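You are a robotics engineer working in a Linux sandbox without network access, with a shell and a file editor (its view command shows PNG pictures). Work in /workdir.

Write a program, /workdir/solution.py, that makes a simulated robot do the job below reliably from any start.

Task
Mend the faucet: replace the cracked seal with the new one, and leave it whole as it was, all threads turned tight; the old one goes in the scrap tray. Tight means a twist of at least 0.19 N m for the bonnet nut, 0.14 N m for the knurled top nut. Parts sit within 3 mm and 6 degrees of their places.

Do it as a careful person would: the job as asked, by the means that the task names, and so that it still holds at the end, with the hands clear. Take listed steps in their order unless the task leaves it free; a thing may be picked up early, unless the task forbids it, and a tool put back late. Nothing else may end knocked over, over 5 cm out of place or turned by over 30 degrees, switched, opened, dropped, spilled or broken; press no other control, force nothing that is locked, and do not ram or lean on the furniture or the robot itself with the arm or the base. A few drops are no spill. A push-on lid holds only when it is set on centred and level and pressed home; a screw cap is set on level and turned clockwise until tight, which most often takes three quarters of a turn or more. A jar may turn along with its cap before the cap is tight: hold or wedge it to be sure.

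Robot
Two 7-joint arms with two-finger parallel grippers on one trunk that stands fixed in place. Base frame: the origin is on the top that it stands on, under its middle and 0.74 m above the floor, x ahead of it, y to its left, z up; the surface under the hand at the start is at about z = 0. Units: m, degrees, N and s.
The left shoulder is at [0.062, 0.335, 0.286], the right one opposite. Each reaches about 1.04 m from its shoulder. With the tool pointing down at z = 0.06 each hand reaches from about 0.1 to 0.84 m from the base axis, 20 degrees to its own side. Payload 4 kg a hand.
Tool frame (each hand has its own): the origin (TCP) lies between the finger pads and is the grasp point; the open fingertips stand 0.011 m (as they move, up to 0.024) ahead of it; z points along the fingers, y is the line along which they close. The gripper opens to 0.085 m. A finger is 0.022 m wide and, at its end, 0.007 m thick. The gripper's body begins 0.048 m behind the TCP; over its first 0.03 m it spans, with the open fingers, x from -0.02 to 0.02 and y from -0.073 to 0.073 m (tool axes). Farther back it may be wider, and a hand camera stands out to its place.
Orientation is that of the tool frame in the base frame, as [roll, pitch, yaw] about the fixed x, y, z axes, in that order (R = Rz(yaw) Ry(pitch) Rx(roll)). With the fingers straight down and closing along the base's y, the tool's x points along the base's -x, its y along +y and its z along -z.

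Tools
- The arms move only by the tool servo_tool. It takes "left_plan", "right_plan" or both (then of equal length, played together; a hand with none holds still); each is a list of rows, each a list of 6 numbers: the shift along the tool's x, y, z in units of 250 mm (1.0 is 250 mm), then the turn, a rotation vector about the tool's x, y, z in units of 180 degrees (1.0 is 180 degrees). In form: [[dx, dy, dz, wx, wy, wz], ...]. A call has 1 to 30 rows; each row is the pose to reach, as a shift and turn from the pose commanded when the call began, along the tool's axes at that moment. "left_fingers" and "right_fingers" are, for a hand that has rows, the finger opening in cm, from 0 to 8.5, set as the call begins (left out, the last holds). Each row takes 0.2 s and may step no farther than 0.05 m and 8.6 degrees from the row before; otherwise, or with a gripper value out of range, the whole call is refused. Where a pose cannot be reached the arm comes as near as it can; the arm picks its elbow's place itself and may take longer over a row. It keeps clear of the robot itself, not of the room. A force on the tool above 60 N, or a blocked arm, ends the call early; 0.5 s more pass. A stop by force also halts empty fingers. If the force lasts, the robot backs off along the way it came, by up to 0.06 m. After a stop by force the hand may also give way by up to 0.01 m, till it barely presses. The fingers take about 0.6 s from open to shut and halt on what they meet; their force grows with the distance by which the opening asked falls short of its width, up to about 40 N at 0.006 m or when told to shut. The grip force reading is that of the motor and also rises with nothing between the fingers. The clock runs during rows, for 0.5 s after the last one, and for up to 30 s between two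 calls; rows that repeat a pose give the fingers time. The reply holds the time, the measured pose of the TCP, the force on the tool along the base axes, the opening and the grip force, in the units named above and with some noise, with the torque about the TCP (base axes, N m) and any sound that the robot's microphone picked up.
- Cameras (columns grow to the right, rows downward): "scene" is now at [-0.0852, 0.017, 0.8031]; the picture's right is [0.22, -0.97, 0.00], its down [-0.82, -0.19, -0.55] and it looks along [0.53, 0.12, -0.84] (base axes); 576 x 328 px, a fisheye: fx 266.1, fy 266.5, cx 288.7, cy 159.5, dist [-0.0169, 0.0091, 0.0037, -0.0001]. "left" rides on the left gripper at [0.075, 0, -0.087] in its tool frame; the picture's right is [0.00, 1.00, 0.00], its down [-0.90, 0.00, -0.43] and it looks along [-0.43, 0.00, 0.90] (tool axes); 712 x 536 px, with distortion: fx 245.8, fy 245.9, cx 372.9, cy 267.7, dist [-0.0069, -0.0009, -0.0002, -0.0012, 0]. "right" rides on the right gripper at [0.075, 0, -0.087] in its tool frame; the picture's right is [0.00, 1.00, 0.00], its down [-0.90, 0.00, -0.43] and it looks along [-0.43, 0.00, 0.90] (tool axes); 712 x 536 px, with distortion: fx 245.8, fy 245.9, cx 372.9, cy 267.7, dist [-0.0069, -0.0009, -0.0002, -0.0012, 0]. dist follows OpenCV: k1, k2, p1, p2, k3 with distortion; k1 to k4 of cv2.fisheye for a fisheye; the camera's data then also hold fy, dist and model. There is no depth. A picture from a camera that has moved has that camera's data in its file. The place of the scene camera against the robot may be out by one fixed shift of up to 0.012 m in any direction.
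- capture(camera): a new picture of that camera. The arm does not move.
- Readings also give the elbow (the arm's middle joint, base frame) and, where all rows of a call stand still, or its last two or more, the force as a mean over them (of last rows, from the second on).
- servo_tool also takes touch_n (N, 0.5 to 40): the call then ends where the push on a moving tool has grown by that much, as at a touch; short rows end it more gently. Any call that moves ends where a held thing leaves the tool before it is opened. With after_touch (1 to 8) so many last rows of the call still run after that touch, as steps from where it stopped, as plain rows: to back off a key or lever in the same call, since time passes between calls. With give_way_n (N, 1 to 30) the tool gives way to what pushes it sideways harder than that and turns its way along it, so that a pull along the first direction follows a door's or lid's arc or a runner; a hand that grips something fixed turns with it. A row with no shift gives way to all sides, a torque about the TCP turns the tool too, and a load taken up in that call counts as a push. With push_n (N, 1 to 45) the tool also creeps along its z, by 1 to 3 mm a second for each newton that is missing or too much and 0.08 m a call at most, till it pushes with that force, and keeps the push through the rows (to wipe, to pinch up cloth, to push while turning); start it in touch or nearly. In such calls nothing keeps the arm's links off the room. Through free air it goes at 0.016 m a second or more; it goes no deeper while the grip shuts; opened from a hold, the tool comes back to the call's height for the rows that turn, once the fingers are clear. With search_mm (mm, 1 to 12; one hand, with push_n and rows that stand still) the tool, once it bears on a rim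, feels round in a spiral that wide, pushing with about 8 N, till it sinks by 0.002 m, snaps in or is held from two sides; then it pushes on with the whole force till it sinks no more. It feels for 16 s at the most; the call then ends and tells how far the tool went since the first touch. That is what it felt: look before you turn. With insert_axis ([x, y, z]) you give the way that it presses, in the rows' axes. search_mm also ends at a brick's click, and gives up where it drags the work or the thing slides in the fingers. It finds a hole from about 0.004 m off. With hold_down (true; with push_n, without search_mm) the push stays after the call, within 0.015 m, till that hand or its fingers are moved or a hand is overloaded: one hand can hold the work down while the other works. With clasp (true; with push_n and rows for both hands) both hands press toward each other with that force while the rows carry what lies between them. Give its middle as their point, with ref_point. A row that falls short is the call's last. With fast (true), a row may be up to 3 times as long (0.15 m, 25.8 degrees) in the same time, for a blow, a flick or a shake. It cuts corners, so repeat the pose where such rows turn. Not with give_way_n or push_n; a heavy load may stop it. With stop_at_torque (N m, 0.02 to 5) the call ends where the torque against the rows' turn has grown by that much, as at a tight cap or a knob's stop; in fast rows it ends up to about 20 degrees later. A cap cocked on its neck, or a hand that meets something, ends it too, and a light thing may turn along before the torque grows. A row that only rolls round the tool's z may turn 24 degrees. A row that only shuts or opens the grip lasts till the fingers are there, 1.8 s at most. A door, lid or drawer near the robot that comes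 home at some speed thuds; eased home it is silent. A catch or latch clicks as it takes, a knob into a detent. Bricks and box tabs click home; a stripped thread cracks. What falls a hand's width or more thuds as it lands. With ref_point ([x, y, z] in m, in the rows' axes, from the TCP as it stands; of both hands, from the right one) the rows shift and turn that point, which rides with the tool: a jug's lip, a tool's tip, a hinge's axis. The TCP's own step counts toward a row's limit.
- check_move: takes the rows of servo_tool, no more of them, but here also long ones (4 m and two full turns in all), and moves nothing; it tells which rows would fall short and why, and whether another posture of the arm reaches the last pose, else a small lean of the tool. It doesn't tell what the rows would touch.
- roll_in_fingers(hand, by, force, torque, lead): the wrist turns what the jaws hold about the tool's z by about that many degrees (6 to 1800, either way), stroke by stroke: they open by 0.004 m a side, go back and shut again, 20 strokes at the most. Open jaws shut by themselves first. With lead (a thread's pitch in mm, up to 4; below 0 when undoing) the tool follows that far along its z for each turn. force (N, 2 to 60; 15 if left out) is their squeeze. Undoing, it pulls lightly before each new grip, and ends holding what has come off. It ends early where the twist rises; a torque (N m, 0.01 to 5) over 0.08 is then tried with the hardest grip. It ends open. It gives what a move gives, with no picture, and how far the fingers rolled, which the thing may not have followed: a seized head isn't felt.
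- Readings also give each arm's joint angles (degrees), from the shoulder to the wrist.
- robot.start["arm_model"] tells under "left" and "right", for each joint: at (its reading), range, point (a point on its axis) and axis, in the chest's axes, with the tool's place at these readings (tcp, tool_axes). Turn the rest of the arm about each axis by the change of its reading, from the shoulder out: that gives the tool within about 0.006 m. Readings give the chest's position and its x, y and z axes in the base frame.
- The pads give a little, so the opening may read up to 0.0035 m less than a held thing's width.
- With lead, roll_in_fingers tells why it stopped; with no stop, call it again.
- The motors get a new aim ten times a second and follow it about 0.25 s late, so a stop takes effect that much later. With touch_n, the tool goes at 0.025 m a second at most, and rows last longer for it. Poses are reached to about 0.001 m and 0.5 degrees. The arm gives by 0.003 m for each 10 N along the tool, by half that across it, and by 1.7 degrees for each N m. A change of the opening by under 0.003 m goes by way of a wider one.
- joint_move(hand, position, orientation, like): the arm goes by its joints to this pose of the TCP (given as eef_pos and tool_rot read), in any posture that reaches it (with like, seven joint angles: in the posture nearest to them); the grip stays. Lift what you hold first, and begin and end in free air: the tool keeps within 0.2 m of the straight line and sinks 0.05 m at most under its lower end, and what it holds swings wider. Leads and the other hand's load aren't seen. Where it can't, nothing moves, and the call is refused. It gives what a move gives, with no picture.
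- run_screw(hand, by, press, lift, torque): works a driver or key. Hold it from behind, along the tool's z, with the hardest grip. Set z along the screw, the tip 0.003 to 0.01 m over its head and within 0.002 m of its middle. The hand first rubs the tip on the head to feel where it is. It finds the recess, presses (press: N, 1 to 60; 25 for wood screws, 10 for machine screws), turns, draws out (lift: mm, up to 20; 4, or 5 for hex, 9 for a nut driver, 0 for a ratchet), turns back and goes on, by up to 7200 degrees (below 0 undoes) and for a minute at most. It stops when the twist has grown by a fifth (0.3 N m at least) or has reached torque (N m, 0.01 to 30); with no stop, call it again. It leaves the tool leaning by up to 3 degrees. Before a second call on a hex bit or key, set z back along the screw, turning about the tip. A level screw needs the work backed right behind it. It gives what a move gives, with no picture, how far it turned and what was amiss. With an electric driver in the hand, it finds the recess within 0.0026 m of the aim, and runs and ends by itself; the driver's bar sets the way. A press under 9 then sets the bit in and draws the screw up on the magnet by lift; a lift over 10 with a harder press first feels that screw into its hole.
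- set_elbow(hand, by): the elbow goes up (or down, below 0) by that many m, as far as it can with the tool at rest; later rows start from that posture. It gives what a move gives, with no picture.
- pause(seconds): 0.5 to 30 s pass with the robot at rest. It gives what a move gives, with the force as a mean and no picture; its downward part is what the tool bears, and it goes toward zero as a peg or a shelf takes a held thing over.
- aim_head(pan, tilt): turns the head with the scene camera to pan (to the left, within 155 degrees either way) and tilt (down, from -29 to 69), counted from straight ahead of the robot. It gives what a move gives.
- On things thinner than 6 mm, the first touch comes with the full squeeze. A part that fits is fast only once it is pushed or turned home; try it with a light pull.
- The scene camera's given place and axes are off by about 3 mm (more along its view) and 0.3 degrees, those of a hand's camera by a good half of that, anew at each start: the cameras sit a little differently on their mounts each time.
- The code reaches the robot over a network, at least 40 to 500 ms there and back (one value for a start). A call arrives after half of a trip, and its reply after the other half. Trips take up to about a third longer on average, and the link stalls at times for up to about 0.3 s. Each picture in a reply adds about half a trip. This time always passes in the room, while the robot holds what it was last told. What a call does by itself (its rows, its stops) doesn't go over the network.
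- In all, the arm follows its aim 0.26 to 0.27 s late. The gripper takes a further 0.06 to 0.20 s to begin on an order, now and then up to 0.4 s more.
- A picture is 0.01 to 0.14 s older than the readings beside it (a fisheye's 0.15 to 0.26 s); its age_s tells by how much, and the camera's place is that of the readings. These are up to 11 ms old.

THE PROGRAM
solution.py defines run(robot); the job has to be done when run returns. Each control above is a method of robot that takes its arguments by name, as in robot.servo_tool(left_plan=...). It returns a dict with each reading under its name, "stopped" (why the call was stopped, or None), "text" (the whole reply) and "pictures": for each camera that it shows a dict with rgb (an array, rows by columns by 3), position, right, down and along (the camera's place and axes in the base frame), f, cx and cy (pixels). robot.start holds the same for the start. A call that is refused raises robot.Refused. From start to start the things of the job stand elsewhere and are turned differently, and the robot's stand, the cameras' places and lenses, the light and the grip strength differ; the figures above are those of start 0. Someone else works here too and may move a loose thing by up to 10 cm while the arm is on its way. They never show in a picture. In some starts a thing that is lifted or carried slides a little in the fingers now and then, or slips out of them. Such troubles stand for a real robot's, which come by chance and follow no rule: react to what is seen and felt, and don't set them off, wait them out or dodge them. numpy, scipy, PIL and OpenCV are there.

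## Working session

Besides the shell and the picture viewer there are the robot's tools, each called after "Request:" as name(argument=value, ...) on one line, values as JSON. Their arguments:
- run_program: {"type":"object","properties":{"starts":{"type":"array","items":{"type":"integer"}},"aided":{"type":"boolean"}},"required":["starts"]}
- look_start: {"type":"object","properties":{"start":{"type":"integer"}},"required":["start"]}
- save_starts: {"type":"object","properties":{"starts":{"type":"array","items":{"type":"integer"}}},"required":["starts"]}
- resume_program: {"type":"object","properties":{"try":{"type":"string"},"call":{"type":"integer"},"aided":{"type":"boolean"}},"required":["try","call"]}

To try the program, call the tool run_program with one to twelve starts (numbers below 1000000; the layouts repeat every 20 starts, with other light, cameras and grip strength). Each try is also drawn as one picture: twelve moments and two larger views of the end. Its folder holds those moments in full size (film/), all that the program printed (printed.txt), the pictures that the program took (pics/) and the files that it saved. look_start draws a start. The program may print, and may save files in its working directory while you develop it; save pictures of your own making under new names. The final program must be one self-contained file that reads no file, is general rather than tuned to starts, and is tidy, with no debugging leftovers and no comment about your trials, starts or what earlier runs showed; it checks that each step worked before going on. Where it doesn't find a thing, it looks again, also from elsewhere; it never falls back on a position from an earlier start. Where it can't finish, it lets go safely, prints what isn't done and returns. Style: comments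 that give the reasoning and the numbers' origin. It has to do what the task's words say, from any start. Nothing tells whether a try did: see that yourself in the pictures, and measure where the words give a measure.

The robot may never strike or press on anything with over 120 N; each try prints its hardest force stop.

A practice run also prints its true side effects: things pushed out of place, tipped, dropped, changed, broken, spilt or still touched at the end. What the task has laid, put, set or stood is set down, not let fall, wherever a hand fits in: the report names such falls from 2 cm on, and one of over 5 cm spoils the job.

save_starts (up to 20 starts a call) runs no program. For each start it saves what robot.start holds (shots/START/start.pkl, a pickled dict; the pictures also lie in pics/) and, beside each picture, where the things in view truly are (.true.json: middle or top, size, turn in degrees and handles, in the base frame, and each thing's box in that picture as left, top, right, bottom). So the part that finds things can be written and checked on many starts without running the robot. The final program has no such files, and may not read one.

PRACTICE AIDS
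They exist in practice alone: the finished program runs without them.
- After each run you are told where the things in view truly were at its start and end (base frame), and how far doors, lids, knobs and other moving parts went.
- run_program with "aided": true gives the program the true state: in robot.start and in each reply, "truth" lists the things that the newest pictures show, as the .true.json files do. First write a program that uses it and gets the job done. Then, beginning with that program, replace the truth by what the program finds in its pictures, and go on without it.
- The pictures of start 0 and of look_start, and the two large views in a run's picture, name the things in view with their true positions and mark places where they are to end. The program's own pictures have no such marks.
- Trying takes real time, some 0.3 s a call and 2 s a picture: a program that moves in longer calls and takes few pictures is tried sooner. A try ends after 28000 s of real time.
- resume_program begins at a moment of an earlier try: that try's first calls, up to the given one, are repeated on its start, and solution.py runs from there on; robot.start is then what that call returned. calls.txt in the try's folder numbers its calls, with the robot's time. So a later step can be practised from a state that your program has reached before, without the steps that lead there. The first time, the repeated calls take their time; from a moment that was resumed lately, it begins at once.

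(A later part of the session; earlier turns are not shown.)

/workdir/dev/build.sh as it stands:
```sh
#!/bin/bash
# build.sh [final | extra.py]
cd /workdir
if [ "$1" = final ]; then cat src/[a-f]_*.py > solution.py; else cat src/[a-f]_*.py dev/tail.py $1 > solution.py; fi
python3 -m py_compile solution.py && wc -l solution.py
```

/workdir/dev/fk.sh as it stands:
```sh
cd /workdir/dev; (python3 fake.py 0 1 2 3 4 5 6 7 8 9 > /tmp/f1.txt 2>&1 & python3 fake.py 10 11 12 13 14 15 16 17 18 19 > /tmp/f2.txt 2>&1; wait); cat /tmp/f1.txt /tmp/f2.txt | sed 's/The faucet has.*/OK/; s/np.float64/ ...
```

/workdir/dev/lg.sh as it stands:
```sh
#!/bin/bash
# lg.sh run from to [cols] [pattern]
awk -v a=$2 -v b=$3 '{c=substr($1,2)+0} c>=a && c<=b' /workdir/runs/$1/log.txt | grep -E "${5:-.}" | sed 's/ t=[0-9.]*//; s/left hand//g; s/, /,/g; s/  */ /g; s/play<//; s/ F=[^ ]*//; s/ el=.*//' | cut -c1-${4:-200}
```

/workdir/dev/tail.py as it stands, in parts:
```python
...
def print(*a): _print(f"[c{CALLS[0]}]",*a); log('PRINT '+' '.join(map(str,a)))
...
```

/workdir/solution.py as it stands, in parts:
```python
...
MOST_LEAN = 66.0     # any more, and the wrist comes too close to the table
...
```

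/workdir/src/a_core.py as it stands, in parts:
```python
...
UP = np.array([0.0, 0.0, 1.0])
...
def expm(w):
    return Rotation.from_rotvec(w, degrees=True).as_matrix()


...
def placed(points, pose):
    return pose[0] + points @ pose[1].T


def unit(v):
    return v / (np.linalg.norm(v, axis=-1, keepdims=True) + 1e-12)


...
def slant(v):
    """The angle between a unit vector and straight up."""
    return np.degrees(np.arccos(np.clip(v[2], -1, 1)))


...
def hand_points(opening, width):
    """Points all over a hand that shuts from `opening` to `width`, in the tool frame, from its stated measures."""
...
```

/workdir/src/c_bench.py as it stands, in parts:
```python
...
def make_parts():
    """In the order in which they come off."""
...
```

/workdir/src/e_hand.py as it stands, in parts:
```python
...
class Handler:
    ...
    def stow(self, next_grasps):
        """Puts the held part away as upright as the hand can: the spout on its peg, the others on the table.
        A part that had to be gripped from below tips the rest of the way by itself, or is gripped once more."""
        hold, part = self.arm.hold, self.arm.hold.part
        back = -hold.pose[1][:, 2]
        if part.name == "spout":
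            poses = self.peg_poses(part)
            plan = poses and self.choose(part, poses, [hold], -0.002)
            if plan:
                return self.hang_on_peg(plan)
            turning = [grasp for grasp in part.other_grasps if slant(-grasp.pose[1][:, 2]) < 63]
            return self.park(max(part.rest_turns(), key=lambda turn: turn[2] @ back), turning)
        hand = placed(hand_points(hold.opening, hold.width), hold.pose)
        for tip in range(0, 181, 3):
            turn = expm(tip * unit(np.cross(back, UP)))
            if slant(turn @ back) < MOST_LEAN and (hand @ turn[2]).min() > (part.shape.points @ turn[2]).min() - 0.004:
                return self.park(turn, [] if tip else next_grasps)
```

```bash
cd /workdir; time bash dev/fk.sh; cat > /tmp/tips.py <<'E'
import glob
exec(''.join(open(f).read() for f in sorted(glob.glob('/workdir/src/[a-f]_*.py'))))
for name,part in make_parts().items():
    if name=='spout' or len(part.rests)==1: continue
    out=[]
    for g in part.other_grasps:
        back=-g.pose[1][:,2]; hand=placed(hand_points(g.width+0.009,g.width),g.pose)
        for tip in range(0,181,3):
            turn=expm(tip*unit(np.cross(back,UP)))
            if slant(turn@back)<MOST_LEAN and (hand@turn[2]).min()>(part.shape.points@turn[2]).min()-0.004: break
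        out.append((round(slant(back)),tip))
    print(name,out)
E
python3 /tmp/tips.py
```

```text
0: top n [60, 90] 0; lever [0, 90] 0; dome [105, -105] 0; bonne [135, 75] 0; glide [90, 150] 38; crack [-271, 1] 38; <spout back 2.2 g0> OK
  -> sim 655 cpu 10 calls 290 checks 48 []
1: top n [90, -90] 0; lever [150, -60] 0; dome [90, -165] 0; bonne [210, 30] 0; glide [225, -60] 38; crack [-270, 3] 38; <spout back 2.2 g0> OK
  -> sim 657 cpu 9 calls 289 checks 46 []
2: top n [-165, -90] 0; <lever back 0.0 g1> lever [-60, -195] 0; dome [-195, -150] 0; bonne [0, -240] 0; glide [-180, 105] 38; <spout back 0.0 g1> crack [-271, 1] 38; <spout back 3.3 g1> <lever back 0.0 g1> OK
  -> sim 643 cpu 15 calls 287 checks 47 []
3: top n [90, -90] 0; lever [150, -60] 0; dome [90, -165] 0; bonne [135, 75] 0; glide [225, 0] 38; crack [165, -195] 38; <crack back 0.0 g4> crack [-271, 2] 45; <spout back 7.2 g0> OK
  -> sim 674 cpu 12 calls 302 checks 45 []
4: top n [90, -90] 0; lever [150, -90] 0; dome [90, -165] 0; bonne [225, -60] 0; glide [-45, -225] 38; crack [-271, 1] 38; <spout back 2.2 g0> OK
  -> sim 648 cpu 9 calls 289 checks 46 []
5: top n [90, -90] 0; lever [0, 90] 0; dome [135, 75] 0; bonne [90, -165] 0; glide [210, 30] 38; crack [-271, 2] 38; <spout back 2.2 g0> OK
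  -> sim 651 cpu 12 calls 288 checks 48 []
6: top n [60, 90] 0; lever [90, -90] 0; dome [135, 75] 0; bonne [105, 150] 0; glide [90, -165] 38; crack [-272, 1] 38; <spout back 2.2 g0> OK
  -> sim 648 cpu 10 calls 288 checks 46 []
7: top n [90, -90] 0; lever [150, -60] 0; dome [90, -165] 0; bonne [135, 75] 0; glide [225, -31] 38; crack [-271, 2] 38; <spout back 2.2 g0> OK
  -> sim 652 cpu 11 calls 290 checks 45 []
8: top n [90, -90] 0; lever [150, -60] 0; dome [135, 75] 0; bonne [104, -165] 0; glide [210, 29] 38; crack [-271, 1] 38; <spout back 2.2 g0> OK
  -> sim 667 cpu 8 calls 290 checks 48 []
9: top n [60, 90] 0; lever [0, 90] 0; dome [135, 75] 0; bonne [-75, 105] 0; glide [-165, -105] 38; crack [-272, 1] 38; <spout back 2.2 g0> OK
  -> sim 653 cpu 10 calls 290 checks 48 []
10: top n [90, -135] 0; lever [-15, 90] 0; dome [210, 30] 0; bonne [75, -210] 0; glide [-60, -210] 38; crack [-270, 3] 38; <spout back 2.2 g0> OK
  -> sim 655 cpu 9 calls 291 checks 48 []
11: top n [60, 90] 0; lever [0, 90] 0; dome [-75, 105] 0; bonne [105, -105] 0; glide [-165, -105] 38; crack [-271, 2] 38; <spout back 2.2 g0> OK
  -> sim 661 cpu 10 calls 291 checks 48 []
12: top n [60, 90] 0; lever [90, -90] 0; dome [135, 75] 0; bonne [90, -165] 0; glide [165, -105] 38; crack [-271, 0] 38; <spout back 2.2 g0> OK
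  -> sim 656 cpu 11 calls 291 checks 48 []
13: top n [90, -90] 0; lever [150, -60] 0; dome [90, -165] 0; bonne [225, -60] 0; glide [180, 60] 38; crack [165, -195] 38; <crack back 0.0 g4> crack [-271, 1] 45; <spout back 7.2 g0> OK
  -> sim 681 cpu 11 calls 302 checks 45 []
14: top n [60, 90] 0; lever [0, 90] 0; dome [105, -105] 0; bonne [135, 74] 0; glide [91, 150] 38; crack [-272, 1] 38; <spout back 2.2 g0> OK
  -> sim 639 cpu 11 calls 288 checks 48 []
15: top n [120, 75] 0; lever [180, 45] 0; dome [75, -195] 0; bonne [210, -30] 0; glide [255, 45] 38; crack [255, -105] 38; <crack back 0.0 g4> crack [-272, 2] 45; <spout back 7.2 g0> OK
  -> sim 677 cpu 11 calls 303 checks 45 []
16: top n [90, -90] 0; lever [90, -150] 0; dome [135, 75] 0; bonne [225, 0] 0; glide [45, -225] 38; crack [285, -61] 38; <crack back 0.0 g4> crack [-271, 3] 45; <spout back 2.2 g0> OK
  -> sim 673 cpu 12 calls 302 checks 45 []
17: top n [-165, -90] 0; lever [-60, -195] 0; dome [210, 30] 0; bonne [135, 75] 0; glide [-195, -150] 38; crack [-271, 2] 38; <spout back 2.2 g0> OK
  -> sim 657 cpu 12 calls 291 checks 48 []
18: top n [90, -90] 0; lever [150, -60] 0; dome [90, -165] 0; bonne [45, 105] 0; glide [135, 75] 38; crack [-272, 1] 38; <spout back 2.2 g0> OK
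  -> sim 653 cpu 8 calls 289 checks 46 []
19: top n [90, -90] 0; lever [150, -91] 0; dome [89, -165] 0; bonne [-46, -225] 0; glide [44, -240] 38; crack [-271, 1] 38; <spout back 2.2 g0> OK
  -> sim 655 cpu 9 calls 291 checks 48 []
top nut [(0, 0), (25, 0), (38, 0), (45, 0), (55, 0), (135, 63), (142, 96), (120, 72), (135, 90), (155, 111), (180, 180)]
lever [(0, 0), (0, 0), (25, 0), (25, 0), (38, 0), (38, 0), (45, 0), (45, 0), (55, 0), (55, 0), (135, 63), (142, 69), (120, 72), (135, 90), (155, 108), (180, 180), (180, 180), (90, 42), (90, 42), (90, 42), (90, 42), (90, 39), (90, 39), (90, 39), (90, 39)]
dome [(0, 0), (25, 0), (38, 0), (45, 0), (55, 0), (135, 60), (142, 66), (120, 69), (135, 87), (155, 108), (180, 180)]
bonnet nut [(0, 0), (25, 0), (38, 0), (45, 0), (55, 0), (135, 60), (142, 66), (120, 69), (135, 84), (155, 108), (180, 180)]
real	1m46.093s
user	3m4.586s
sys	0m5.824s
```

```bash
cd /workdir; python3 - <<'E'
def sub(f,a,b):
    s=open(f).read(); assert s.count(a)==1,(f,a,s.count(a)); open(f,'w').write(s.replace(a,b))
E_='src/e_hand.py'
sub(E_,'''        for tip in range(0, 181, 3):
            turn = expm(tip * unit(np.cross(back, UP)))
''','''        hinge = unit(np.cross(back + 0.001 * hold.pose[1][:, 0], UP))  # if any would do, the one that raises the camera
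        for tip in range(0, 181, 3):
            turn = expm(tip * hinge)
''')
E
dev/build.sh
```

```text
1566 solution.py
```

Request:
run_program(starts=[22,26,30,35,34,43,55,56], aided=true)

```text
start 22: the program ran to its end; ended at 853 s after 469 calls; force stops 0; side effects: none; picture: runs/021_start22/film.png
truly, at the start (base frame, m): new seal middle [0.335, 0.164, 0.005], turned -7.0 degrees; swivel spout middle [0.16, 0.119, 0.055], turned 90.0 degrees; dome trim middle [0.16, 0.05, 0.094], turned 90.0 degrees; faucet lever middle [0.13, 0.05, 0.111], turned 90.0 degrees; knurled top nut middle [0.16, 0.05, 0.129], turned 90.0 degrees; scrap tray top [0.16, -0.22, 0.004], turned 90.0 degrees; scrap tray middle [0.16, -0.22, 0.013], turned 90.0 degrees
truly, at the end (base frame, m): new seal middle [0.16, 0.05, 0.014], turned -8.0 degrees; swivel spout middle [0.159, 0.119, 0.054], turned 91.0 degrees; glide ring middle [0.161, 0.05, 0.059], turned -109.0 degrees; dome trim middle [0.311, -0.146, 0.009], turned 84.0 degrees; faucet lever middle [0.355, -0.04, 0.008], turned 180.0 degrees; bonnet nut middle [0.399, 0.048, 0.014], turned -23.0 degrees; knurled top nut middle [0.25, -0.114, 0.009], turned 94.0 degrees; cracked seal middle [0.17, -0.225, 0.009], turned 98.0 degrees; scrap tray top [0.173, -0.224, 0.004], turned 84.0 degrees; scrap tray middle [0.173, -0.224, 0.013], turned 84.0 degrees
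[c166] take off the spout: the hand has no room at it
[c330] put on the bonnet nut: it has slipped out of the fingers
[c357] put on the bonnet nut: the fingers do not get round it
[c368] put on the bonnet nut: the pose is out of reach
[c379] put on the bonnet nut: the pose is out of reach
[c390] put on the bonnet nut: the pose is out of reach
[c401] put on the bonnet nut: the pose is out of reach
[c412] put on the bonnet nut: the pose is out of reach
[c419] put on the bonnet nut: the pose is out of reach
[c430] put on the bonnet nut: the pose is out of reach
[c441] put on the bonnet nut: the pose is out of reach
[c452] put on the bonnet nut: the pose is out of reach
[c463] put on the bonnet nut: the pose is out of reach
[c469] Stopped, as it went wrong 12 times. Not done: put on the bonnet nut; put on the dome; put on the lever; put on the top nut; take the hand away.

start 26: the program ran to its end; ended at 894 s after 392 calls; force stops 0; side effects: none; picture: runs/021_start26/film.png
truly, at the start (base frame, m): new seal middle [0.411, 0.207, 0.005], turned 175.0 degrees; swivel spout middle [0.531, 0.11, 0.055], turned -180.0 degrees; glide ring middle [0.599, 0.11, 0.059], turned -180.0 degrees; dome trim middle [0.6, 0.11, 0.094], turned 180.0 degrees; faucet lever middle [0.6, 0.08, 0.111], turned 180.0 degrees; bonnet nut middle [0.6, 0.11, 0.079], turned -180.0 degrees; knurled top nut middle [0.6, 0.11, 0.129], turned -180.0 degrees; cracked seal middle [0.6, 0.11, 0.014], turned 180.0 degrees; scrap tray top [0.87, 0.11, 0.004], turned -180.0 degrees
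truly, at the end (base frame, m): new seal middle [0.6, 0.11, 0.014], turned 173.0 degrees; swivel spout middle [0.532, 0.11, 0.055], turned 180.0 degrees; glide ring middle [0.6, 0.11, 0.059], turned 108.0 degrees; dome trim middle [0.6, 0.111, 0.094], turned 171.0 degrees; faucet lever middle [0.599, 0.08, 0.111], turned 178.0 degrees; bonnet nut middle [0.6, 0.11, 0.079], turned 52.0 degrees; knurled top nut middle [0.6, 0.11, 0.129], turned 4.0 degrees; cracked seal middle [0.871, 0.109, 0.009], turned -135.0 degrees; scrap tray top [0.87, 0.11, 0.004], turned 180.0 degrees; scrap tray middle [0.87, 0.11, 0.013], turned 180.0 degrees
[c392] The faucet has its new seal and is whole again; the cracked seal lies in the tray.

start 30: the program ran to its end; ended at 940 s after 444 calls; force stops 0; side effects: none; picture: runs/021_start30/film.png
truly, at the start (base frame, m): new seal middle [0.354, 0.123, 0.005], turned 105.0 degrees; swivel spout middle [0.431, 0.06, 0.055], turned -180.0 degrees; glide ring middle [0.499, 0.06, 0.059], turned -180.0 degrees; dome trim middle [0.5, 0.06, 0.094], turned 180.0 degrees; faucet lever middle [0.5, 0.03, 0.111], turned 180.0 degrees; bonnet nut middle [0.5, 0.06, 0.079], turned -180.0 degrees; knurled top nut middle [0.5, 0.06, 0.129], turned -180.0 degrees; cracked seal middle [0.5, 0.06, 0.014], turned 180.0 degrees; scrap tray top [0.77, 0.06, 0.004], turned -180.0 degrees; faucet leaflet middle [0.578, -0.213, 0.133], turned 171.0 degrees
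truly, at the end (base frame, m): new seal middle [0.5, 0.06, 0.014], turned 164.0 degrees; swivel spout middle [0.432, 0.06, 0.055], turned 180.0 degrees; glide ring middle [0.5, 0.06, 0.059], turned 117.0 degrees; dome trim middle [0.5, 0.061, 0.094], turned 165.0 degrees; faucet lever middle [0.498, 0.03, 0.111], turned 176.0 degrees; bonnet nut middle [0.5, 0.06, 0.079], turned 65.0 degrees; knurled top nut middle [0.5, 0.06, 0.129], turned 80.0 degrees; cracked seal middle [0.769, 0.057, 0.009], turned -174.0 degrees; scrap tray top [0.77, 0.06, 0.004], turned -180.0 degrees; scrap tray middle [0.77, 0.06, 0.013], turned -180.0 degrees; faucet leaflet middle [0.578, -0.213, 0.133], turned 171.0 degrees
[c221] put on the new seal: it does not slide down to its seat
[c444] The faucet has its new seal and is whole again; the cracked seal lies in the tray.

start 35: the program ran to its end; ended at 956 s after 420 calls; force stops 0; side effects: none; picture: runs/021_start35/film.png
truly, at the start (base frame, m): new seal middle [0.505, 0.179, 0.005], turned 93.0 degrees; swivel spout middle [0.581, 0.06, 0.055], turned -180.0 degrees; glide ring middle [0.649, 0.06, 0.059], turned -180.0 degrees; dome trim middle [0.65, 0.06, 0.094], turned 180.0 degrees; faucet lever middle [0.65, 0.03, 0.111], turned 180.0 degrees; bonnet nut middle [0.65, 0.06, 0.079], turned -180.0 degrees; knurled top nut middle [0.65, 0.06, 0.129], turned -180.0 degrees; cracked seal middle [0.65, 0.06, 0.014], turned 180.0 degrees; scrap tray top [0.92, 0.06, 0.004], turned -180.0 degrees; faucet leaflet middle [0.621, -0.302, 0.133], turned -170.0 degrees
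truly, at the end (base frame, m): new seal middle [0.65, 0.06, 0.014], turned 94.0 degrees; swivel spout middle [0.581, 0.057, 0.054], turned -178.0 degrees; glide ring middle [0.65, 0.06, 0.059], turned -92.0 degrees; dome trim middle [0.576, 0.255, 0.009], turned -180.0 degrees; faucet lever middle [0.463, -0.016, 0.008], turned 165.0 degrees; bonnet nut middle [0.65, 0.06, 0.087], turned 177.0 degrees; knurled top nut middle [0.53, -0.014, 0.009], turned -15.0 degrees; cracked seal middle [0.916, 0.075, 0.009], turned -81.0 degrees; scrap tray top [0.938, 0.089, 0.004], turned -157.0 degrees; scrap tray middle [0.938, 0.089, 0.013], turned -157.0 degrees; faucet leaflet middle [0.621, -0.302, 0.133], turned -170.0 degrees
[c213] put on the new seal: the fingers do not get round it
[c316] put on the bonnet nut: it does not take its thread
[c319] put on the bonnet nut: stopped in row 3 (left hand): the arm was blocked; the commanded pose is now the measured one
[c322] put on the bonnet nut: stopped in row 3 (left hand): the arm was blocked; the commanded pose is now the measured one
[c325] put on the bonnet nut: stopped in row 3 (left hand): the arm was blocked; the commanded pose is now the measured one
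[c328] put on the bonnet nut: stopped in row 3 (left hand): the arm was blocked; the commanded pose is now the measured one
[c331] put on the bonnet nut: stopped in row 3 (left hand): the arm was blocked; the commanded pose is now the measured one
[c334] put on the bonnet nut: it has slipped out of the fingers
[c357] put on the bonnet nut: the fingers do not get round it
[c373] put on the bonnet nut: the fingers do not get round it
[c385] put on the bonnet nut: the hand has no room at it
[c397] put on the bonnet nut: the hand has no room at it
[c414] put on the bonnet nut: the fingers do not get round it
[c420] Stopped, as it went wrong 12 times. Not done: put on the bonnet nut; put on the dome; put on the lever; put on the top nut; take the hand away.

start 34: the program ran to its end; ended at 881 s after 388 calls; force stops 0; side effects: none; picture: runs/021_start34/film.png
truly, at the start (base frame, m): new seal middle [0.571, 0.309, 0.005], turned -97.0 degrees; swivel spout middle [0.481, 0.11, 0.055], turned -180.0 degrees; glide ring middle [0.549, 0.11, 0.059], turned -180.0 degrees; dome trim middle [0.55, 0.11, 0.094], turned 180.0 degrees; faucet lever middle [0.55, 0.08, 0.111], turned 180.0 degrees; bonnet nut middle [0.55, 0.11, 0.079], turned -180.0 degrees; knurled top nut middle [0.55, 0.11, 0.129], turned -180.0 degrees; cracked seal middle [0.55, 0.11, 0.014], turned 180.0 degrees; scrap tray top [0.82, 0.11, 0.004], turned -180.0 degrees; faucet leaflet middle [0.552, -0.257, 0.133], turned -165.0 degrees
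truly, at the end (base frame, m): new seal middle [0.55, 0.109, 0.014], turned -98.0 degrees; swivel spout middle [0.482, 0.11, 0.055], turned 180.0 degrees; glide ring middle [0.55, 0.109, 0.059], turned 111.0 degrees; dome trim middle [0.55, 0.111, 0.094], turned 180.0 degrees; faucet lever middle [0.549, 0.08, 0.111], turned 177.0 degrees; bonnet nut middle [0.55, 0.11, 0.079], turned 50.0 degrees; knurled top nut middle [0.55, 0.11, 0.129], turned 1.0 degrees; cracked seal middle [0.823, 0.111, 0.009], turned -150.0 degrees; scrap tray top [0.821, 0.11, 0.004], turned 180.0 degrees; scrap tray middle [0.821, 0.11, 0.013], turned 180.0 degrees; faucet leaflet middle [0.552, -0.257, 0.133], turned -165.0 degrees
[c388] The faucet has its new seal and is whole again; the cracked seal lies in the tray.

start 43: the program ran to its end; ended at 1041 s after 464 calls; force stops 0; side effects: none; picture: runs/021_start43/film.png
truly, at the start (base frame, m): new seal middle [0.624, -0.03, 0.005], turned 77.0 degrees; swivel spout middle [0.581, 0.06, 0.055], turned -180.0 degrees; glide ring middle [0.649, 0.06, 0.059], turned -180.0 degrees; dome trim middle [0.65, 0.06, 0.094], turned -180.0 degrees; faucet lever middle [0.65, 0.03, 0.111], turned -180.0 degrees; bonnet nut middle [0.65, 0.06, 0.079], turned -180.0 degrees; knurled top nut middle [0.65, 0.06, 0.129], turned -180.0 degrees; cracked seal middle [0.65, 0.06, 0.014], turned -180.0 degrees; scrap tray top [0.92, 0.06, 0.004], turned -180.0 degrees; faucet leaflet middle [0.598, -0.21, 0.133], turned -177.0 degrees
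truly, at the end (base frame, m): new seal middle [0.65, 0.06, 0.014], turned -30.0 degrees; swivel spout middle [0.582, 0.062, 0.055], turned 178.0 degrees; glide ring middle [0.65, 0.06, 0.059], turned 141.0 degrees; dome trim middle [0.649, 0.06, 0.094], turned -179.0 degrees; faucet lever middle [0.648, 0.03, 0.111], turned 176.0 degrees; bonnet nut middle [0.65, 0.06, 0.079], turned 49.0 degrees; knurled top nut middle [0.65, 0.06, 0.129], turned 2.0 degrees; cracked seal middle [0.923, 0.057, 0.009], turned -54.0 degrees; scrap tray top [0.92, 0.06, 0.004], turned -180.0 degrees; scrap tray middle [0.92, 0.06, 0.013], turned -180.0 degrees; faucet leaflet middle [0.598, -0.21, 0.133], turned -177.0 degrees
[c202] put the cracked seal in the tray: the tray is not where it was
[c464] The faucet has its new seal and is whole again; the cracked seal lies in the tray.

start 55: the program ran to its end; ended at 853 s after 383 calls; force stops 0; side effects: wf worn was dropped, not set down; picture: runs/021_start55/film.png
truly, at the start (base frame, m): new seal middle [0.505, 0.18, 0.005], turned 93.0 degrees; swivel spout middle [0.581, 0.06, 0.055], turned -180.0 degrees; glide ring middle [0.649, 0.06, 0.059], turned -180.0 degrees; dome trim middle [0.65, 0.06, 0.094], turned -180.0 degrees; faucet lever middle [0.65, 0.03, 0.111], turned -180.0 degrees; bonnet nut middle [0.65, 0.06, 0.079], turned -180.0 degrees; knurled top nut middle [0.65, 0.06, 0.129], turned -180.0 degrees; cracked seal middle [0.65, 0.06, 0.014], turned -180.0 degrees; scrap tray top [0.92, 0.06, 0.004], turned -180.0 degrees; faucet leaflet middle [0.621, -0.302, 0.133], turned -170.0 degrees
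truly, at the end (base frame, m): new seal middle [0.505, 0.18, 0.005], turned 93.0 degrees; swivel spout middle [0.743, 0.132, 0.027], turned 105.0 degrees; glide ring middle [0.395, 0.016, 0.006], turned -148.0 degrees; dome trim middle [0.575, 0.255, 0.009], turned -172.0 degrees; faucet lever middle [0.461, -0.016, 0.008], turned 165.0 degrees; bonnet nut middle [0.441, 0.09, 0.014], turned 50.0 degrees; knurled top nut middle [0.53, -0.014, 0.009], turned -13.0 degrees; cracked seal middle [0.969, 0.066, 0.025], turned 67.0 degrees; scrap tray top [0.92, 0.06, 0.004], turned -180.0 degrees; scrap tray middle [0.92, 0.06, 0.013], turned -180.0 degrees; faucet leaflet middle [0.621, -0.302, 0.133], turned -170.0 degrees
[c192] put the cracked seal in the tray: the fingers do not get round it
[c223] put the cracked seal in the tray: the tray is not where it was
[c254] put the cracked seal in the tray: it has slipped out of the fingers
[c273] put the cracked seal in the tray: the hand has no room at it
[c286] put the cracked seal in the tray: the hand has no room at it
[c299] put the cracked seal in the tray: the hand has no room at it
[c312] put the cracked seal in the tray: the hand has no room at it
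[c325] put the cracked seal in the tray: the hand has no room at it
[c338] put the cracked seal in the tray: the hand has no room at it
[c351] put the cracked seal in the tray: the hand has no room at it
[c364] put the cracked seal in the tray: the hand has no room at it
[c377] put the cracked seal in the tray: the hand has no room at it
[c383] Stopped, as it went wrong 12 times. Not done: put the cracked seal in the tray; put on the new seal; put on the spout; put on the glide ring; put on the bonnet nut; put on the dome; put on the lever; put on the top nut; take the hand away.

start 56: the program ran to its end; ended at 912 s after 421 calls; force stops 0; side effects: none; picture: runs/021_start56/film.png
truly, at the start (base frame, m): new seal middle [0.449, 0.231, 0.005], turned 141.0 degrees; swivel spout middle [0.581, 0.11, 0.055], turned -180.0 degrees; glide ring middle [0.649, 0.11, 0.059], turned -180.0 degrees; dome trim middle [0.65, 0.11, 0.094], turned 180.0 degrees; faucet lever middle [0.65, 0.08, 0.111], turned 180.0 degrees; bonnet nut middle [0.65, 0.11, 0.079], turned -180.0 degrees; knurled top nut middle [0.65, 0.11, 0.129], turned -180.0 degrees; cracked seal middle [0.65, 0.11, 0.014], turned 180.0 degrees; scrap tray top [0.92, 0.11, 0.004], turned -180.0 degrees; faucet leaflet middle [0.54, -0.163, 0.133], turned -179.0 degrees
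truly, at the end (base frame, m): new seal middle [0.65, 0.11, 0.014], turned 138.0 degrees; swivel spout middle [0.582, 0.112, 0.055], turned 178.0 degrees; glide ring middle [0.65, 0.11, 0.059], turned 147.0 degrees; dome trim middle [0.651, 0.11, 0.094], turned 179.0 degrees; faucet lever middle [0.649, 0.08, 0.111], turned 178.0 degrees; bonnet nut middle [0.65, 0.11, 0.079], turned 54.0 degrees; knurled top nut middle [0.65, 0.11, 0.129], turned 1.0 degrees; cracked seal middle [0.902, 0.109, 0.009], turned -121.0 degrees; scrap tray top [0.92, 0.11, 0.004], turned -180.0 degrees; scrap tray middle [0.92, 0.11, 0.013], turned -180.0 degrees; faucet leaflet middle [0.54, -0.163, 0.133], turned -179.0 degrees
[c258] put on the glide ring: it does not slide down to its seat
[c421] The faucet has its new seal and is whole again; the cracked seal lies in the tray.
```

```bash
cd /workdir; dev/lg.sh 021_start22 150 215 230; echo ....; dev/lg.sh 021_start22 312 372 230
```

```text
c150 !! check_move reaches<choose<park<stow<remove would fall short: row 7,8,9 (row 7: the arm would meet the robot's body; short by 0.0 m and 27.0 degrees; another posture of the arm reaches the last pose)
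c151 !! check_move reaches<choose<park<stow<remove would fall short: row 6,7,8,9 (row 6: the arm would meet the robot's body; short by 0.0 m and 14.0 degrees; another posture of the arm reaches the last pose)
c155 PIC 11 look<is_bare<park<stow<remove ERR [-0.5,0.3,-1.3] true [-0.004,-0.175,0.17] yaw -177.0 tilt 2 | p=[-0.6,-172.5,191.1] w=47.0 J7=-59
c155 < is_bare = True | p=[-0.6,-172.5,191.1] w=47.0 J7=-59
c155 > set_down Plan(([-5.3,-175.1,0.0] [x-149.9 sl0]) hand yaw -150 lean 38 back 0.0) | p=[-0.6,-172.5,191.1] w=47.0 J7=-59
c160 < let_go = ([-5.9,-176.1,-0.3] [x-149.9 sl0]) | p=[15.4,-164.1,51.9] w=55.5 J7=-31
c160 > remove spout | p=[15.4,-164.1,51.9] w=55.5 J7=-31
c161 !! check_move reaches<choose<serving<remove would fall short: row 2 (row 2: the arm would meet the robot's body; short by 0.033 m and 12.0 degrees; another posture of the arm reaches the last pose)
c162 !! check_move reaches<choose<serving<remove would fall short: row 2 (row 2: the arm would meet the robot's body; short by 0.033 m and 12.0 degrees; another posture of the arm reaches the last pose)
c163 !! check_move reaches<choose<serving<remove would fall short: row 2 (row 2: the arm would meet the robot's body; short by 0.033 m and 12.0 degrees; another posture of the arm reaches the last pose)
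c166 !! check_move reaches<choose<grip<fetch<remove would fall short: row 2 (row 2: the arm would meet the robot's body; short by 0.028 m and 11.0 degrees; another posture of the arm reaches the last pose)
c166 PRINT take off the spout: the hand has no room at it | p=[15.4,-164.1,51.9] w=55.5 J7=-31
c166 > regroup spout | p=[15.4,-164.1,51.9] w=55.5 J7=-31
c171 !! set_elbow relax<regroup out of reach,approached as far as the arm can: row 1
c171 > remove spout | p=[15.1,-163.4,190.7] w=63.7 J7=7
c179 < grip spout 180.1 = None ([159.7,49.9,19.1] [x90.3 sl2]) lean 8 yaw -90 work True | p=[159.4,100.9,51.3] w=18.8 J7=-99
c181 > hang_on_peg Plan(([159.8,-60.1,8.0] [x5.1 sl0]) hand yaw -175 lean 10 back 0.0) | p=[159.0,100.0,114.8] w=18.8 J7=-111
c186 < feel_into [159.8,-60.1,8.0] [x5.1 sl0] 0.029 3 = None foot [160.0,-60.7,29.4] taps 1 | p=[209.7,-56.4,63.4] w=18.8 J7=-47
c190 < let_go = ([159.8,-61.1,4.9] [x5.0 sl0]) | p=[204.4,-57.3,70.3] w=27.8 J7=-49
c190 > scrap cracked seal | p=[204.4,-57.3,70.3] w=27.8 J7=-49
c191 !! check_move reaches<choose<serving<scrap would fall short: row 3 (row 3: the arm would meet the other arm; short by 0.019 m and 5.0 degrees; another posture of the arm reaches the last pose)
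c192 !! check_move reaches<choose<serving<scrap would fall short: row 3,4,5 (row 3: the arm would meet the other arm; short by 0.046 m and 12.0 degrees; another posture of the arm reaches the last pose)
c195 !! check_move reaches<choose<serving<scrap would fall short: row 4,5,6,7,8 (row 4: the arm would meet the other arm; short by 0.0 m and 10.0 degrees; another posture of the arm reaches the last pose)
c196 !! check_move reaches<choose<serving<scrap would fall short: row 5,6,7,8 (row 5: the arm would meet the other arm; short by 0.0 m and 66.0 degrees; another posture of the arm reaches the last pose)
c197 !! check_move reaches<choose<serving<scrap would fall short: row 4,5,6,7,8 (row 4: the arm would meet the other arm; short by 0.0 m and 6.0 degrees; another posture of the arm reaches the last pose)
c198 !! check_move reaches<choose<serving<scrap would fall short: row 4,5,6,7,8 (row 4: the arm would meet the other arm; short by 0.0 m and 19.0 degrees; another posture of the arm reaches the last pose)
c199 !! check_move reaches<choose<serving<scrap would fall short: row 3 (row 3: the arm would meet the other arm; short by 0.019 m and 5.0 degrees; another posture of the arm reaches the last pose)
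c200 !! check_move reaches<choose<serving<scrap would fall short: row 3,4,5 (row 3: the arm would meet the other arm; short by 0.046 m and 12.0 degrees; another posture of the arm reaches the last pose)
c202 !! check_move reaches<choose<serving<scrap would fall short: row 4,5,6 (row 4: the arm would meet the other arm; short by 0.0 m and 13.0 degrees; another posture of the arm reaches the last pose)
c203 !! check_move reaches<choose<serving<scrap would fall short: row 4,5,6,7,8,9 (row 4: the arm would meet the other arm; short by 0.0 m and 4.0 degrees; another posture of the arm reaches the last pose)
c204 !! check_move reaches<choose<serving<scrap would fall short: row 4,5,6,7 (row 4: the arm would meet the other arm; short by 0.0 m and 8.0 degrees; another posture of the arm reaches the last pose)
c205 !! check_move reaches<choose<serving<scrap would fall short: row 5,6,7,8,9 (row 5: the arm would meet the other arm; short by 0.0 m and 65.0 degrees; another posture of the arm reaches the last pose)
c212 < grip cracked seal 180.1 = None ([159.7,50.5,9.0] [x-179.8 sl0]) lean 38 yaw -180 work True | p=[163.6,50.5,34.2] w=48.0 J7=5
c214 !! check_move reaches<choose<scrap would fall short: row 3 (row 3: the arm would meet the other arm; short by 0.014 m and 0.0 degrees; another posture of the arm reaches the last pose)
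c215 !! check_move reaches<choose<scrap would fall short: row 2,3,4 (row 2: the arm would meet the other arm; short by 0.009 m and 0.0 degrees; another posture of the arm reaches the last pose)
....
c314 < feel_into [159.7,49.9,0.0] [x-149.9 sl0] 0.069 6 = None foot [158.3,49.3,69.5] taps 3 | p=[161.9,51.4,97.0] w=46.1 J7=3
c318 < slide_on glide ring [x-149.9 sl0] 0.053 = None foot ([157.6,48.5,53.7] [x-149.9 sl0]) | p=[161.4,50.8,81.2] w=46.1 J7=6
c320 < let_go = ([157.6,48.5,53.7] [x-149.9 sl0]) | p=[178.5,61.0,105.3] w=55.5 J7=4
c320 > install bonnet nut | p=[178.5,61.0,105.3] w=55.5 J7=4
c326 PIC 22 look<confirm<confirm<grip<fetch | p=[400.2,48.9,97.3] w=66.5 J7=-63
c326 < confirm bonnet nut SC 0.66 off [-0.4,-0.5,0.0] ERR [-0.6,-0.6,0.0] true [0.4,0.049,0.014] yaw -25.0 tilt 0 | p=[400.2,48.9,97.3] w=66.5 J7=-63
c329 < grip bonnet nut -100.1 = None ([399.3,48.7,0.0] [x-100.1 sl0]) lean 0 yaw -100 work True | p=[399.3,48.9,25.2] w=48.1 J7=-59
c330 !! servo_tool move<bring<lift<fetch stopped in row 2 (): the held thing left the tool; the commanded pose is now the measured one
c330 PRINT put on the bonnet nut: it has slipped out of the fingers | p=[399.6,48.2,60.5] w=0.3 J7=-61
c330 > regroup bonnet nut | p=[399.6,48.2,60.5] w=0.3 J7=-61
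c335 !! set_elbow relax<regroup out of reach,approached as far as the arm can: row 1
c335 > install bonnet nut | p=[400.1,48.3,190.3] w=66.3 J7=11
c336 > search bonnet nut | p=[400.1,48.3,190.3] w=66.3 J7=11
c338 PIC 23 look<views<search<grip<fetch | p=[399.8,48.1,189.9] w=85.4 J7=-69
c340 PIC 24 look<views<search<grip<fetch | p=[399.6,48.0,189.7] w=85.4 J7=28
c342 PIC 25 look<views<search<grip<fetch | p=[399.6,48.3,189.6] w=85.4 J7=136
c342 < find bonnet nut [399.6,48.2,0.0] 0.247 = (0.685 ([197.5,-174.9,32.0] [x136.7 sl180])) SC 0.51 1.05 1.01 0.66 0.69 0.71 ERR [-201.5,-222.9,4.0] true [0.399,0.048,0.014] yaw -23.0 tilt 0 | p=[399.6,48.3,189.6] w=85.4 J7=136
c344 PIC 26 look<views<search<grip<fetch | p=[197.8,-174.5,191.0] w=85.4 J7=141
c346 PIC 27 look<views<search<grip<fetch | p=[196.8,-175.6,189.8] w=85.4 J7=33
c348 PIC 28 look<views<search<grip<fetch | p=[197.6,-174.4,189.4] w=85.4 J7=-92
c348 < find bonnet nut [197.5,-174.9,0.0] 0.1 = (0.5754 ([182.9,-249.3,28.8] [x1.5 sl90])) SC 1.01 0.66 0.69 0.71 0.58 0.57 | p=[197.6,-174.4,189.4] w=85.4 J7=-92
c349 !! check_move reaches<choose<grip<fetch<install would fall short: row 6,7,8 (row 6: the arm would meet the other arm; short by 0.0 m and 45.0 degrees; another posture of the arm reaches the last pose)
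c350 !! check_move reaches<choose<grip<fetch<install would fall short: row 3,4,5,6 (row 3: the arm would meet the other arm; short by 0.0 m and 6.0 degrees; another posture of the arm reaches the last pose)
c351 !! check_move reaches<choose<grip<fetch<install would fall short: row 4,5 (row 4: the arm would meet the other arm; short by 0.0 m and 18.0 degrees; another posture of the arm reaches the last pose)
c352 !! check_move reaches<choose<grip<fetch<install would fall short: row 3,4,5 (row 3: the arm would meet the other arm; short by 0.0 m and 10.0 degrees; another posture of the arm reaches the last pose)
c357 PRINT put on the bonnet nut: the fingers do not get round it | p=[207.6,-242.5,41.3] w=0.0 J7=0
c357 > regroup bonnet nut | p=[207.6,-242.5,41.3] w=0.0 J7=0
c362 !! set_elbow relax<regroup out of reach,approached as far as the arm can: row 1
c362 > install bonnet nut | p=[207.3,-228.1,189.8] w=66.4 J7=10
c363 > search bonnet nut | p=[207.3,-228.1,189.8] w=66.4 J7=10
c365 PIC 29 look<views<search<grip<fetch | p=[183.4,-249.4,189.2] w=85.3 J7=-96
c367 PIC 30 look<views<search<grip<fetch | p=[182.9,-249.3,189.7] w=85.3 J7=18
c368 !! servo_tool travel<hop<views<search out of reach,approached as far as the arm can: row 4 (row 4: the arm would meet the other arm; short by 0.0 m and 3.0 degrees)
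c368 PRINT put on the bonnet nut: the pose is out of reach | p=[182.8,-249.7,189.8] w=85.3 J7=52
c368 > regroup bonnet nut | p=[182.8,-249.7,189.8] w=85.3 J7=52
```

```bash
cd /workdir; dev/lg.sh 021_start35 160 215 230; echo ....; awk '{c=substr($1,2)+0} c>=300 && c<=336' runs/021_start35/log.txt | sed 's/, /,/g' | cut -c1-220 | head -24; dev/lg.sh 021_start35 334 375 230
```

```text
c162 < feel_into [760.2,60.3,8.0] [x105.1 sl0] 0.029 3 = None foot [760.7,59.6,29.8] taps 1 | p=[746.5,112.2,61.9] w=18.8 J7=91
c166 < let_go = ([761.0,60.1,4.9] [x105.0 sl0]) | p=[744.2,127.5,67.4] w=27.7 J7=93
c166 > scrap cracked seal | p=[744.2,127.5,67.4] w=27.7 J7=93
c174 < grip cracked seal -89.94 = None ([649.5,60.3,9.0] [x-90.0 sl0]) lean 38 yaw -90 work True | p=[649.4,64.9,34.5] w=48.1 J7=-52
c179 PIC 12 look<is_bare<park<stow<fetch ERR [-0.7,0.9,-0.4] true [0.411,0.195,0.171] yaw -180.0 tilt 0 | p=[410.3,200.7,191.1] w=48.1 J7=-29
c179 < is_bare = True | p=[410.3,200.7,191.1] w=48.1 J7=-29
c179 > set_down Plan(([410.2,195.2,0.0] [x-90.0 sl0]) hand yaw -90 lean 38 back 0.0) | p=[410.3,200.7,191.1] w=48.1 J7=-29
c184 < let_go = ([410.4,195.0,-0.1] [x-89.9 sl0]) | p=[410.3,219.9,50.3] w=57.3 J7=-6
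c189 PIC 13 look<confirm<confirm<grip<fetch | p=[405.2,200.8,96.9] w=63.8 J7=84
c189 < confirm cracked seal SC 0.89 off [1.1,0.1,0.0] ERR [0.5,0.1,0.0] true [0.411,0.195,0.005] yaw -180.0 tilt 0 | p=[405.2,200.8,96.9] w=63.8 J7=84
c192 < grip cracked seal 162.4 = None ([411.2,195.3,-0.0] [x117.3 sl0]) lean 45 yaw 117 work False | p=[407.6,202.4,25.2] w=48.2 J7=92
c197 PIC 14 look<scrap ERR [-0.3,0.5,-0.8] true [0.902,0.059,0.173] yaw -117.0 tilt 1 | p=[893.5,59.5,192.4] w=48.2 J7=-23
c197 < find_tray [921.9,59.3,0.0] 0.2 = True SC 1.16([919.0,58.3,0.0] [x-179.6 sl0]) | p=[893.5,59.5,192.4] w=48.2 J7=-23
c197 > set_down Plan(([903.9,59.2,4.0] [x-179.9 sl0]) hand yaw -180 lean 45 back 0.0) | p=[893.5,59.5,192.4] w=48.2 J7=-23
c202 < let_go = ([905.0,58.2,3.5] [x-180.0 sl0]) | p=[873.5,58.5,51.1] w=57.2 J7=-27
c204 PIC 15 look<confirm<confirm<scrap | p=[873.0,57.6,90.8] w=57.2 J7=-26
c204 < confirm cracked seal SC 0.91 off [0.3,0.4,0.0] ERR [-0.7,0.6,0.0] true [0.906,0.058,0.009] yaw -117.0 tilt 0 | p=[873.0,57.6,90.8] w=57.2 J7=-26
c204 > install new seal | p=[873.0,57.6,90.8] w=57.2 J7=-26
c210 PIC 16 look<confirm<confirm<grip<fetch | p=[503.7,185.5,97.9] w=64.3 J7=-27
c210 < confirm new seal SC 1.14 off [-0.0,0.1,0.0] ERR [0.9,0.6,0.0] true [0.505,0.179,0.005] yaw 93.0 tilt 0 | p=[503.7,185.5,97.9] w=64.3 J7=-27
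c213 PRINT put on the new seal: the fingers do not get round it | p=[505.8,186.6,27.5] w=0.1 J7=-20
c213 > regroup new seal | p=[505.8,186.6,27.5] w=0.1 J7=-20
....
c303 t=679.1 PIC 28 look<confirm<confirm<grip<fetch | p=[440.3,89.2,96.7] F=[-0.4,-0.4,0.2] w=66.4 J7=-117 el=0.582
c303 t=679.1 < confirm bonnet nut SC 0.73 off [1.2,-1.0,0.0] ERR [0.5,-0.0,0.0] true [0.441,0.089,0.014] yaw 51.0 tilt 0 | p=[440.3,89.2,96.7] F=[-0.4,-0.4,0.2] w=66.4 J7=-117 el=0.582
c306 t=685.1 < grip bonnet nut -54.72 = None ([440.8,89.4,0.0] [x-55.1 sl0]) lean 0 yaw -55 work True | p=[440.8,89.4,25.0] F=[0.8,0.3,0.1] w=48.6 J7=-111 el=0.5509
c312 t=692.3 PIC 29 look<slide<slide_on<install ERR [-0.9,0.6,0.2] true [0.651,0.06,0.159] yaw 51.0 tilt 0 | p=[650.1,60.6,170.2] F=[-1.7,0.2,-2.1] w=48.6 J7=-130 el=0.4976
c312 t=692.3 < slide bonnet nut ([650.1,60.6,145.2] [x-54.7 sl0]) = -0.002 | p=[650.1,60.6,170.2] F=[-1.7,0.2,-2.1] w=48.6 J7=-130 el=0.4976
c314 t=698.6 < feel_into [650.2,60.2,0.0] [x-54.7 sl0] 0.072 4 = None foot [649.8,60.1,73.7] taps 1 | p=[649.8,60.1,98.7] F=[0.2,2.1,0.2] w=48.6 J7=-128 el=0.4672
c314 t=698.6 < slide_on bonnet nut [x-54.7 sl0] 0.074 = None foot ([649.8,60.1,73.7] [x-54.6 sl0]) | p=[649.8,60.1,98.7] F=[0.2,2.1,0.2] w=48.6 J7=-128 el=0.4672
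c316 t=706.8 < thread_holds  = False | p=[649.8,59.7,97.6] F=[2.4,3.2,-3.3] w=48.6 J7=86 el=0.5139
c316 t=706.8 PRINT put on the bonnet nut: it does not take its thread | p=[649.8,59.7,97.6] F=[2.4,3.2,-3.3] w=48.6 J7=86 el=0.5139
c316 t=706.8 > regroup bonnet nut | p=[649.8,59.7,97.6] F=[2.4,3.2,-3.3] w=48.6 J7=86 el=0.5139
c319 !! servo_tool play<move<rise<hop<park stopped in row 3 (left hand): the arm was blocked; the commanded pose is now the measured one
c319 t=710.5 PRINT put on the bonnet nut: stopped in row 3 (left hand): the arm was blocked; the commanded pose is now the measured one | p=[650.3,59.1,99.5] F=[0.6,3.4,-1.1] w=48.6 J7=85 el=0.4984
c319 t=710.5 > regroup bonnet nut | p=[650.3,59.1,99.5] F=[0.6,3.4,-1.1] w=48.6 J7=85 el=0.4984
c322 !! servo_tool play<move<rise<hop<park stopped in row 3 (left hand): the arm was blocked; the commanded pose is now the measured one
c322 t=714.4 PRINT put on the bonnet nut: stopped in row 3 (left hand): the arm was blocked; the commanded pose is now the measured one | p=[650.8,59.1,101.6] F=[-0.1,1.7,-4.0] w=48.8 J7=85 el=0.4977
c322 t=714.4 > regroup bonnet nut | p=[650.8,59.1,101.6] F=[-0.1,1.7,-4.0] w=48.8 J7=85 el=0.4977
c325 !! servo_tool play<move<rise<hop<park stopped in row 3 (left hand): the arm was blocked; the commanded pose is now the measured one
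c325 t=718.2 PRINT put on the bonnet nut: stopped in row 3 (left hand): the arm was blocked; the commanded pose is now the measured one | p=[651.0,59.0,104.1] F=[-0.6,2.2,-2.4] w=49.0 J7=85 el=0.4971
c325 t=718.2 > regroup bonnet nut | p=[651.0,59.0,104.1] F=[-0.6,2.2,-2.4] w=49.0 J7=85 el=0.4971
c328 !! servo_tool play<move<rise<hop<park stopped in row 3 (left hand): the arm was blocked; the commanded pose is now the measured one
c328 t=722.1 PRINT put on the bonnet nut: stopped in row 3 (left hand): the arm was blocked; the commanded pose is now the measured one | p=[651.0,59.2,107.0] F=[-2.2,0.9,-3.6] w=48.2 J7=84 el=0.4945
c328 t=722.1 > regroup bonnet nut | p=[651.0,59.2,107.0] F=[-2.2,0.9,-3.6] w=48.2 J7=84 el=0.4945
c331 !! servo_tool play<move<rise<hop<park stopped in row 3 (left hand): the arm was blocked; the commanded pose is now the measured one
c331 t=725.9 PRINT put on the bonnet nut: stopped in row 3 (left hand): the arm was blocked; the commanded pose is now the measured one | p=[651.2,59.4,109.8] F=[-1.4,1.4,-3.8] w=48.2 J7=84 el=0.4942
c334 !! servo_tool move<rise<hop<park stopped in row 3 (): the arm was blocked; the commanded pose is now the measured one
c334 PRINT put on the bonnet nut: it has slipped out of the fingers | p=[651.1,59.9,131.3] w=10.0 J7=84
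c334 > regroup bonnet nut | p=[651.1,59.9,131.3] w=10.0 J7=84
c339 !! set_elbow relax<regroup out of reach,approached as far as the arm can: row 1
c339 > install bonnet nut | p=[651.0,60.2,190.7] w=66.3 J7=5
c340 > search bonnet nut | p=[651.0,60.2,190.7] w=66.3 J7=5
c342 PIC 30 look<views<search<grip<fetch | p=[651.2,59.9,189.9] w=85.4 J7=109
c344 PIC 31 look<views<search<grip<fetch | p=[650.5,59.1,189.9] w=85.4 J7=16
c346 PIC 32 look<views<search<grip<fetch | p=[652.0,60.0,189.7] w=85.4 J7=-104
c346 < find bonnet nut [651.1,59.9,0.0] 0.247 = (0.7272 ([886.0,87.9,19.3] [x-49.8 sl166])) SC 1.00 0.73 0.71 0.79 0.65 0.59 ERR [233.1,29.6,-81.3] true [0.65,0.06,0.087] yaw 177.0 tilt 0 | p=[652.0,60.0,189.7] w=85.4 J7=-104
c348 PIC 33 look<views<search<grip<fetch | p=[698.2,144.4,190.7] w=85.4 J7=-106
c350 PIC 34 look<views<search<grip<fetch | p=[699.7,143.2,190.0] w=85.4 J7=-8
c352 PIC 35 look<views<search<grip<fetch | p=[699.8,143.5,189.8] w=85.4 J7=112
c352 < find bonnet nut [882.8,89.8,0.0] 0.1 = (0.7155 ([876.6,34.7,32.0] [x124.2 sl180])) SC 0.71 0.79 0.65 0.59 0.72 0.73 ERR [226.6,-25.3,-69.0] true [0.65,0.06,0.087] yaw 177.0 tilt 0 | p=[699.8,143.5,189.8] w=85.4 J7=112
c357 PRINT put on the bonnet nut: the fingers do not get round it | p=[872.2,38.5,36.5] w=19.8 J7=-100
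c357 > regroup bonnet nut | p=[872.2,38.5,36.5] w=19.8 J7=-100
c362 !! set_elbow relax<regroup out of reach,approached as far as the arm can: row 1
c362 > install bonnet nut | p=[686.8,105.8,190.5] w=66.2 J7=-6
c363 > search bonnet nut | p=[686.8,105.8,190.5] w=66.2 J7=-6
c365 PIC 36 look<views<search<grip<fetch | p=[686.3,103.0,189.8] w=84.9 J7=113
c367 PIC 37 look<views<search<grip<fetch | p=[686.2,103.4,190.0] w=84.9 J7=14
c369 PIC 38 look<views<search<grip<fetch | p=[686.3,104.6,189.6] w=84.9 J7=-106
c369 < find bonnet nut [876.6,34.7,0.0] 0.247 = (0.6877 ([881.6,98.5,28.0] [x-163.8 sl180])) SC 0.65 0.59 0.72 0.73 0.69 0.70 ERR [231.6,38.5,-73.0] true [0.65,0.06,0.087] yaw 177.0 tilt 0 | p=[686.3,104.6,189.6] w=84.9 J7=-106
c373 PRINT put on the bonnet nut: the fingers do not get round it | p=[875.1,101.7,31.0] w=66.0 J7=-98
c373 > regroup bonnet nut | p=[875.1,101.7,31.0] w=66.0 J7=-98
```

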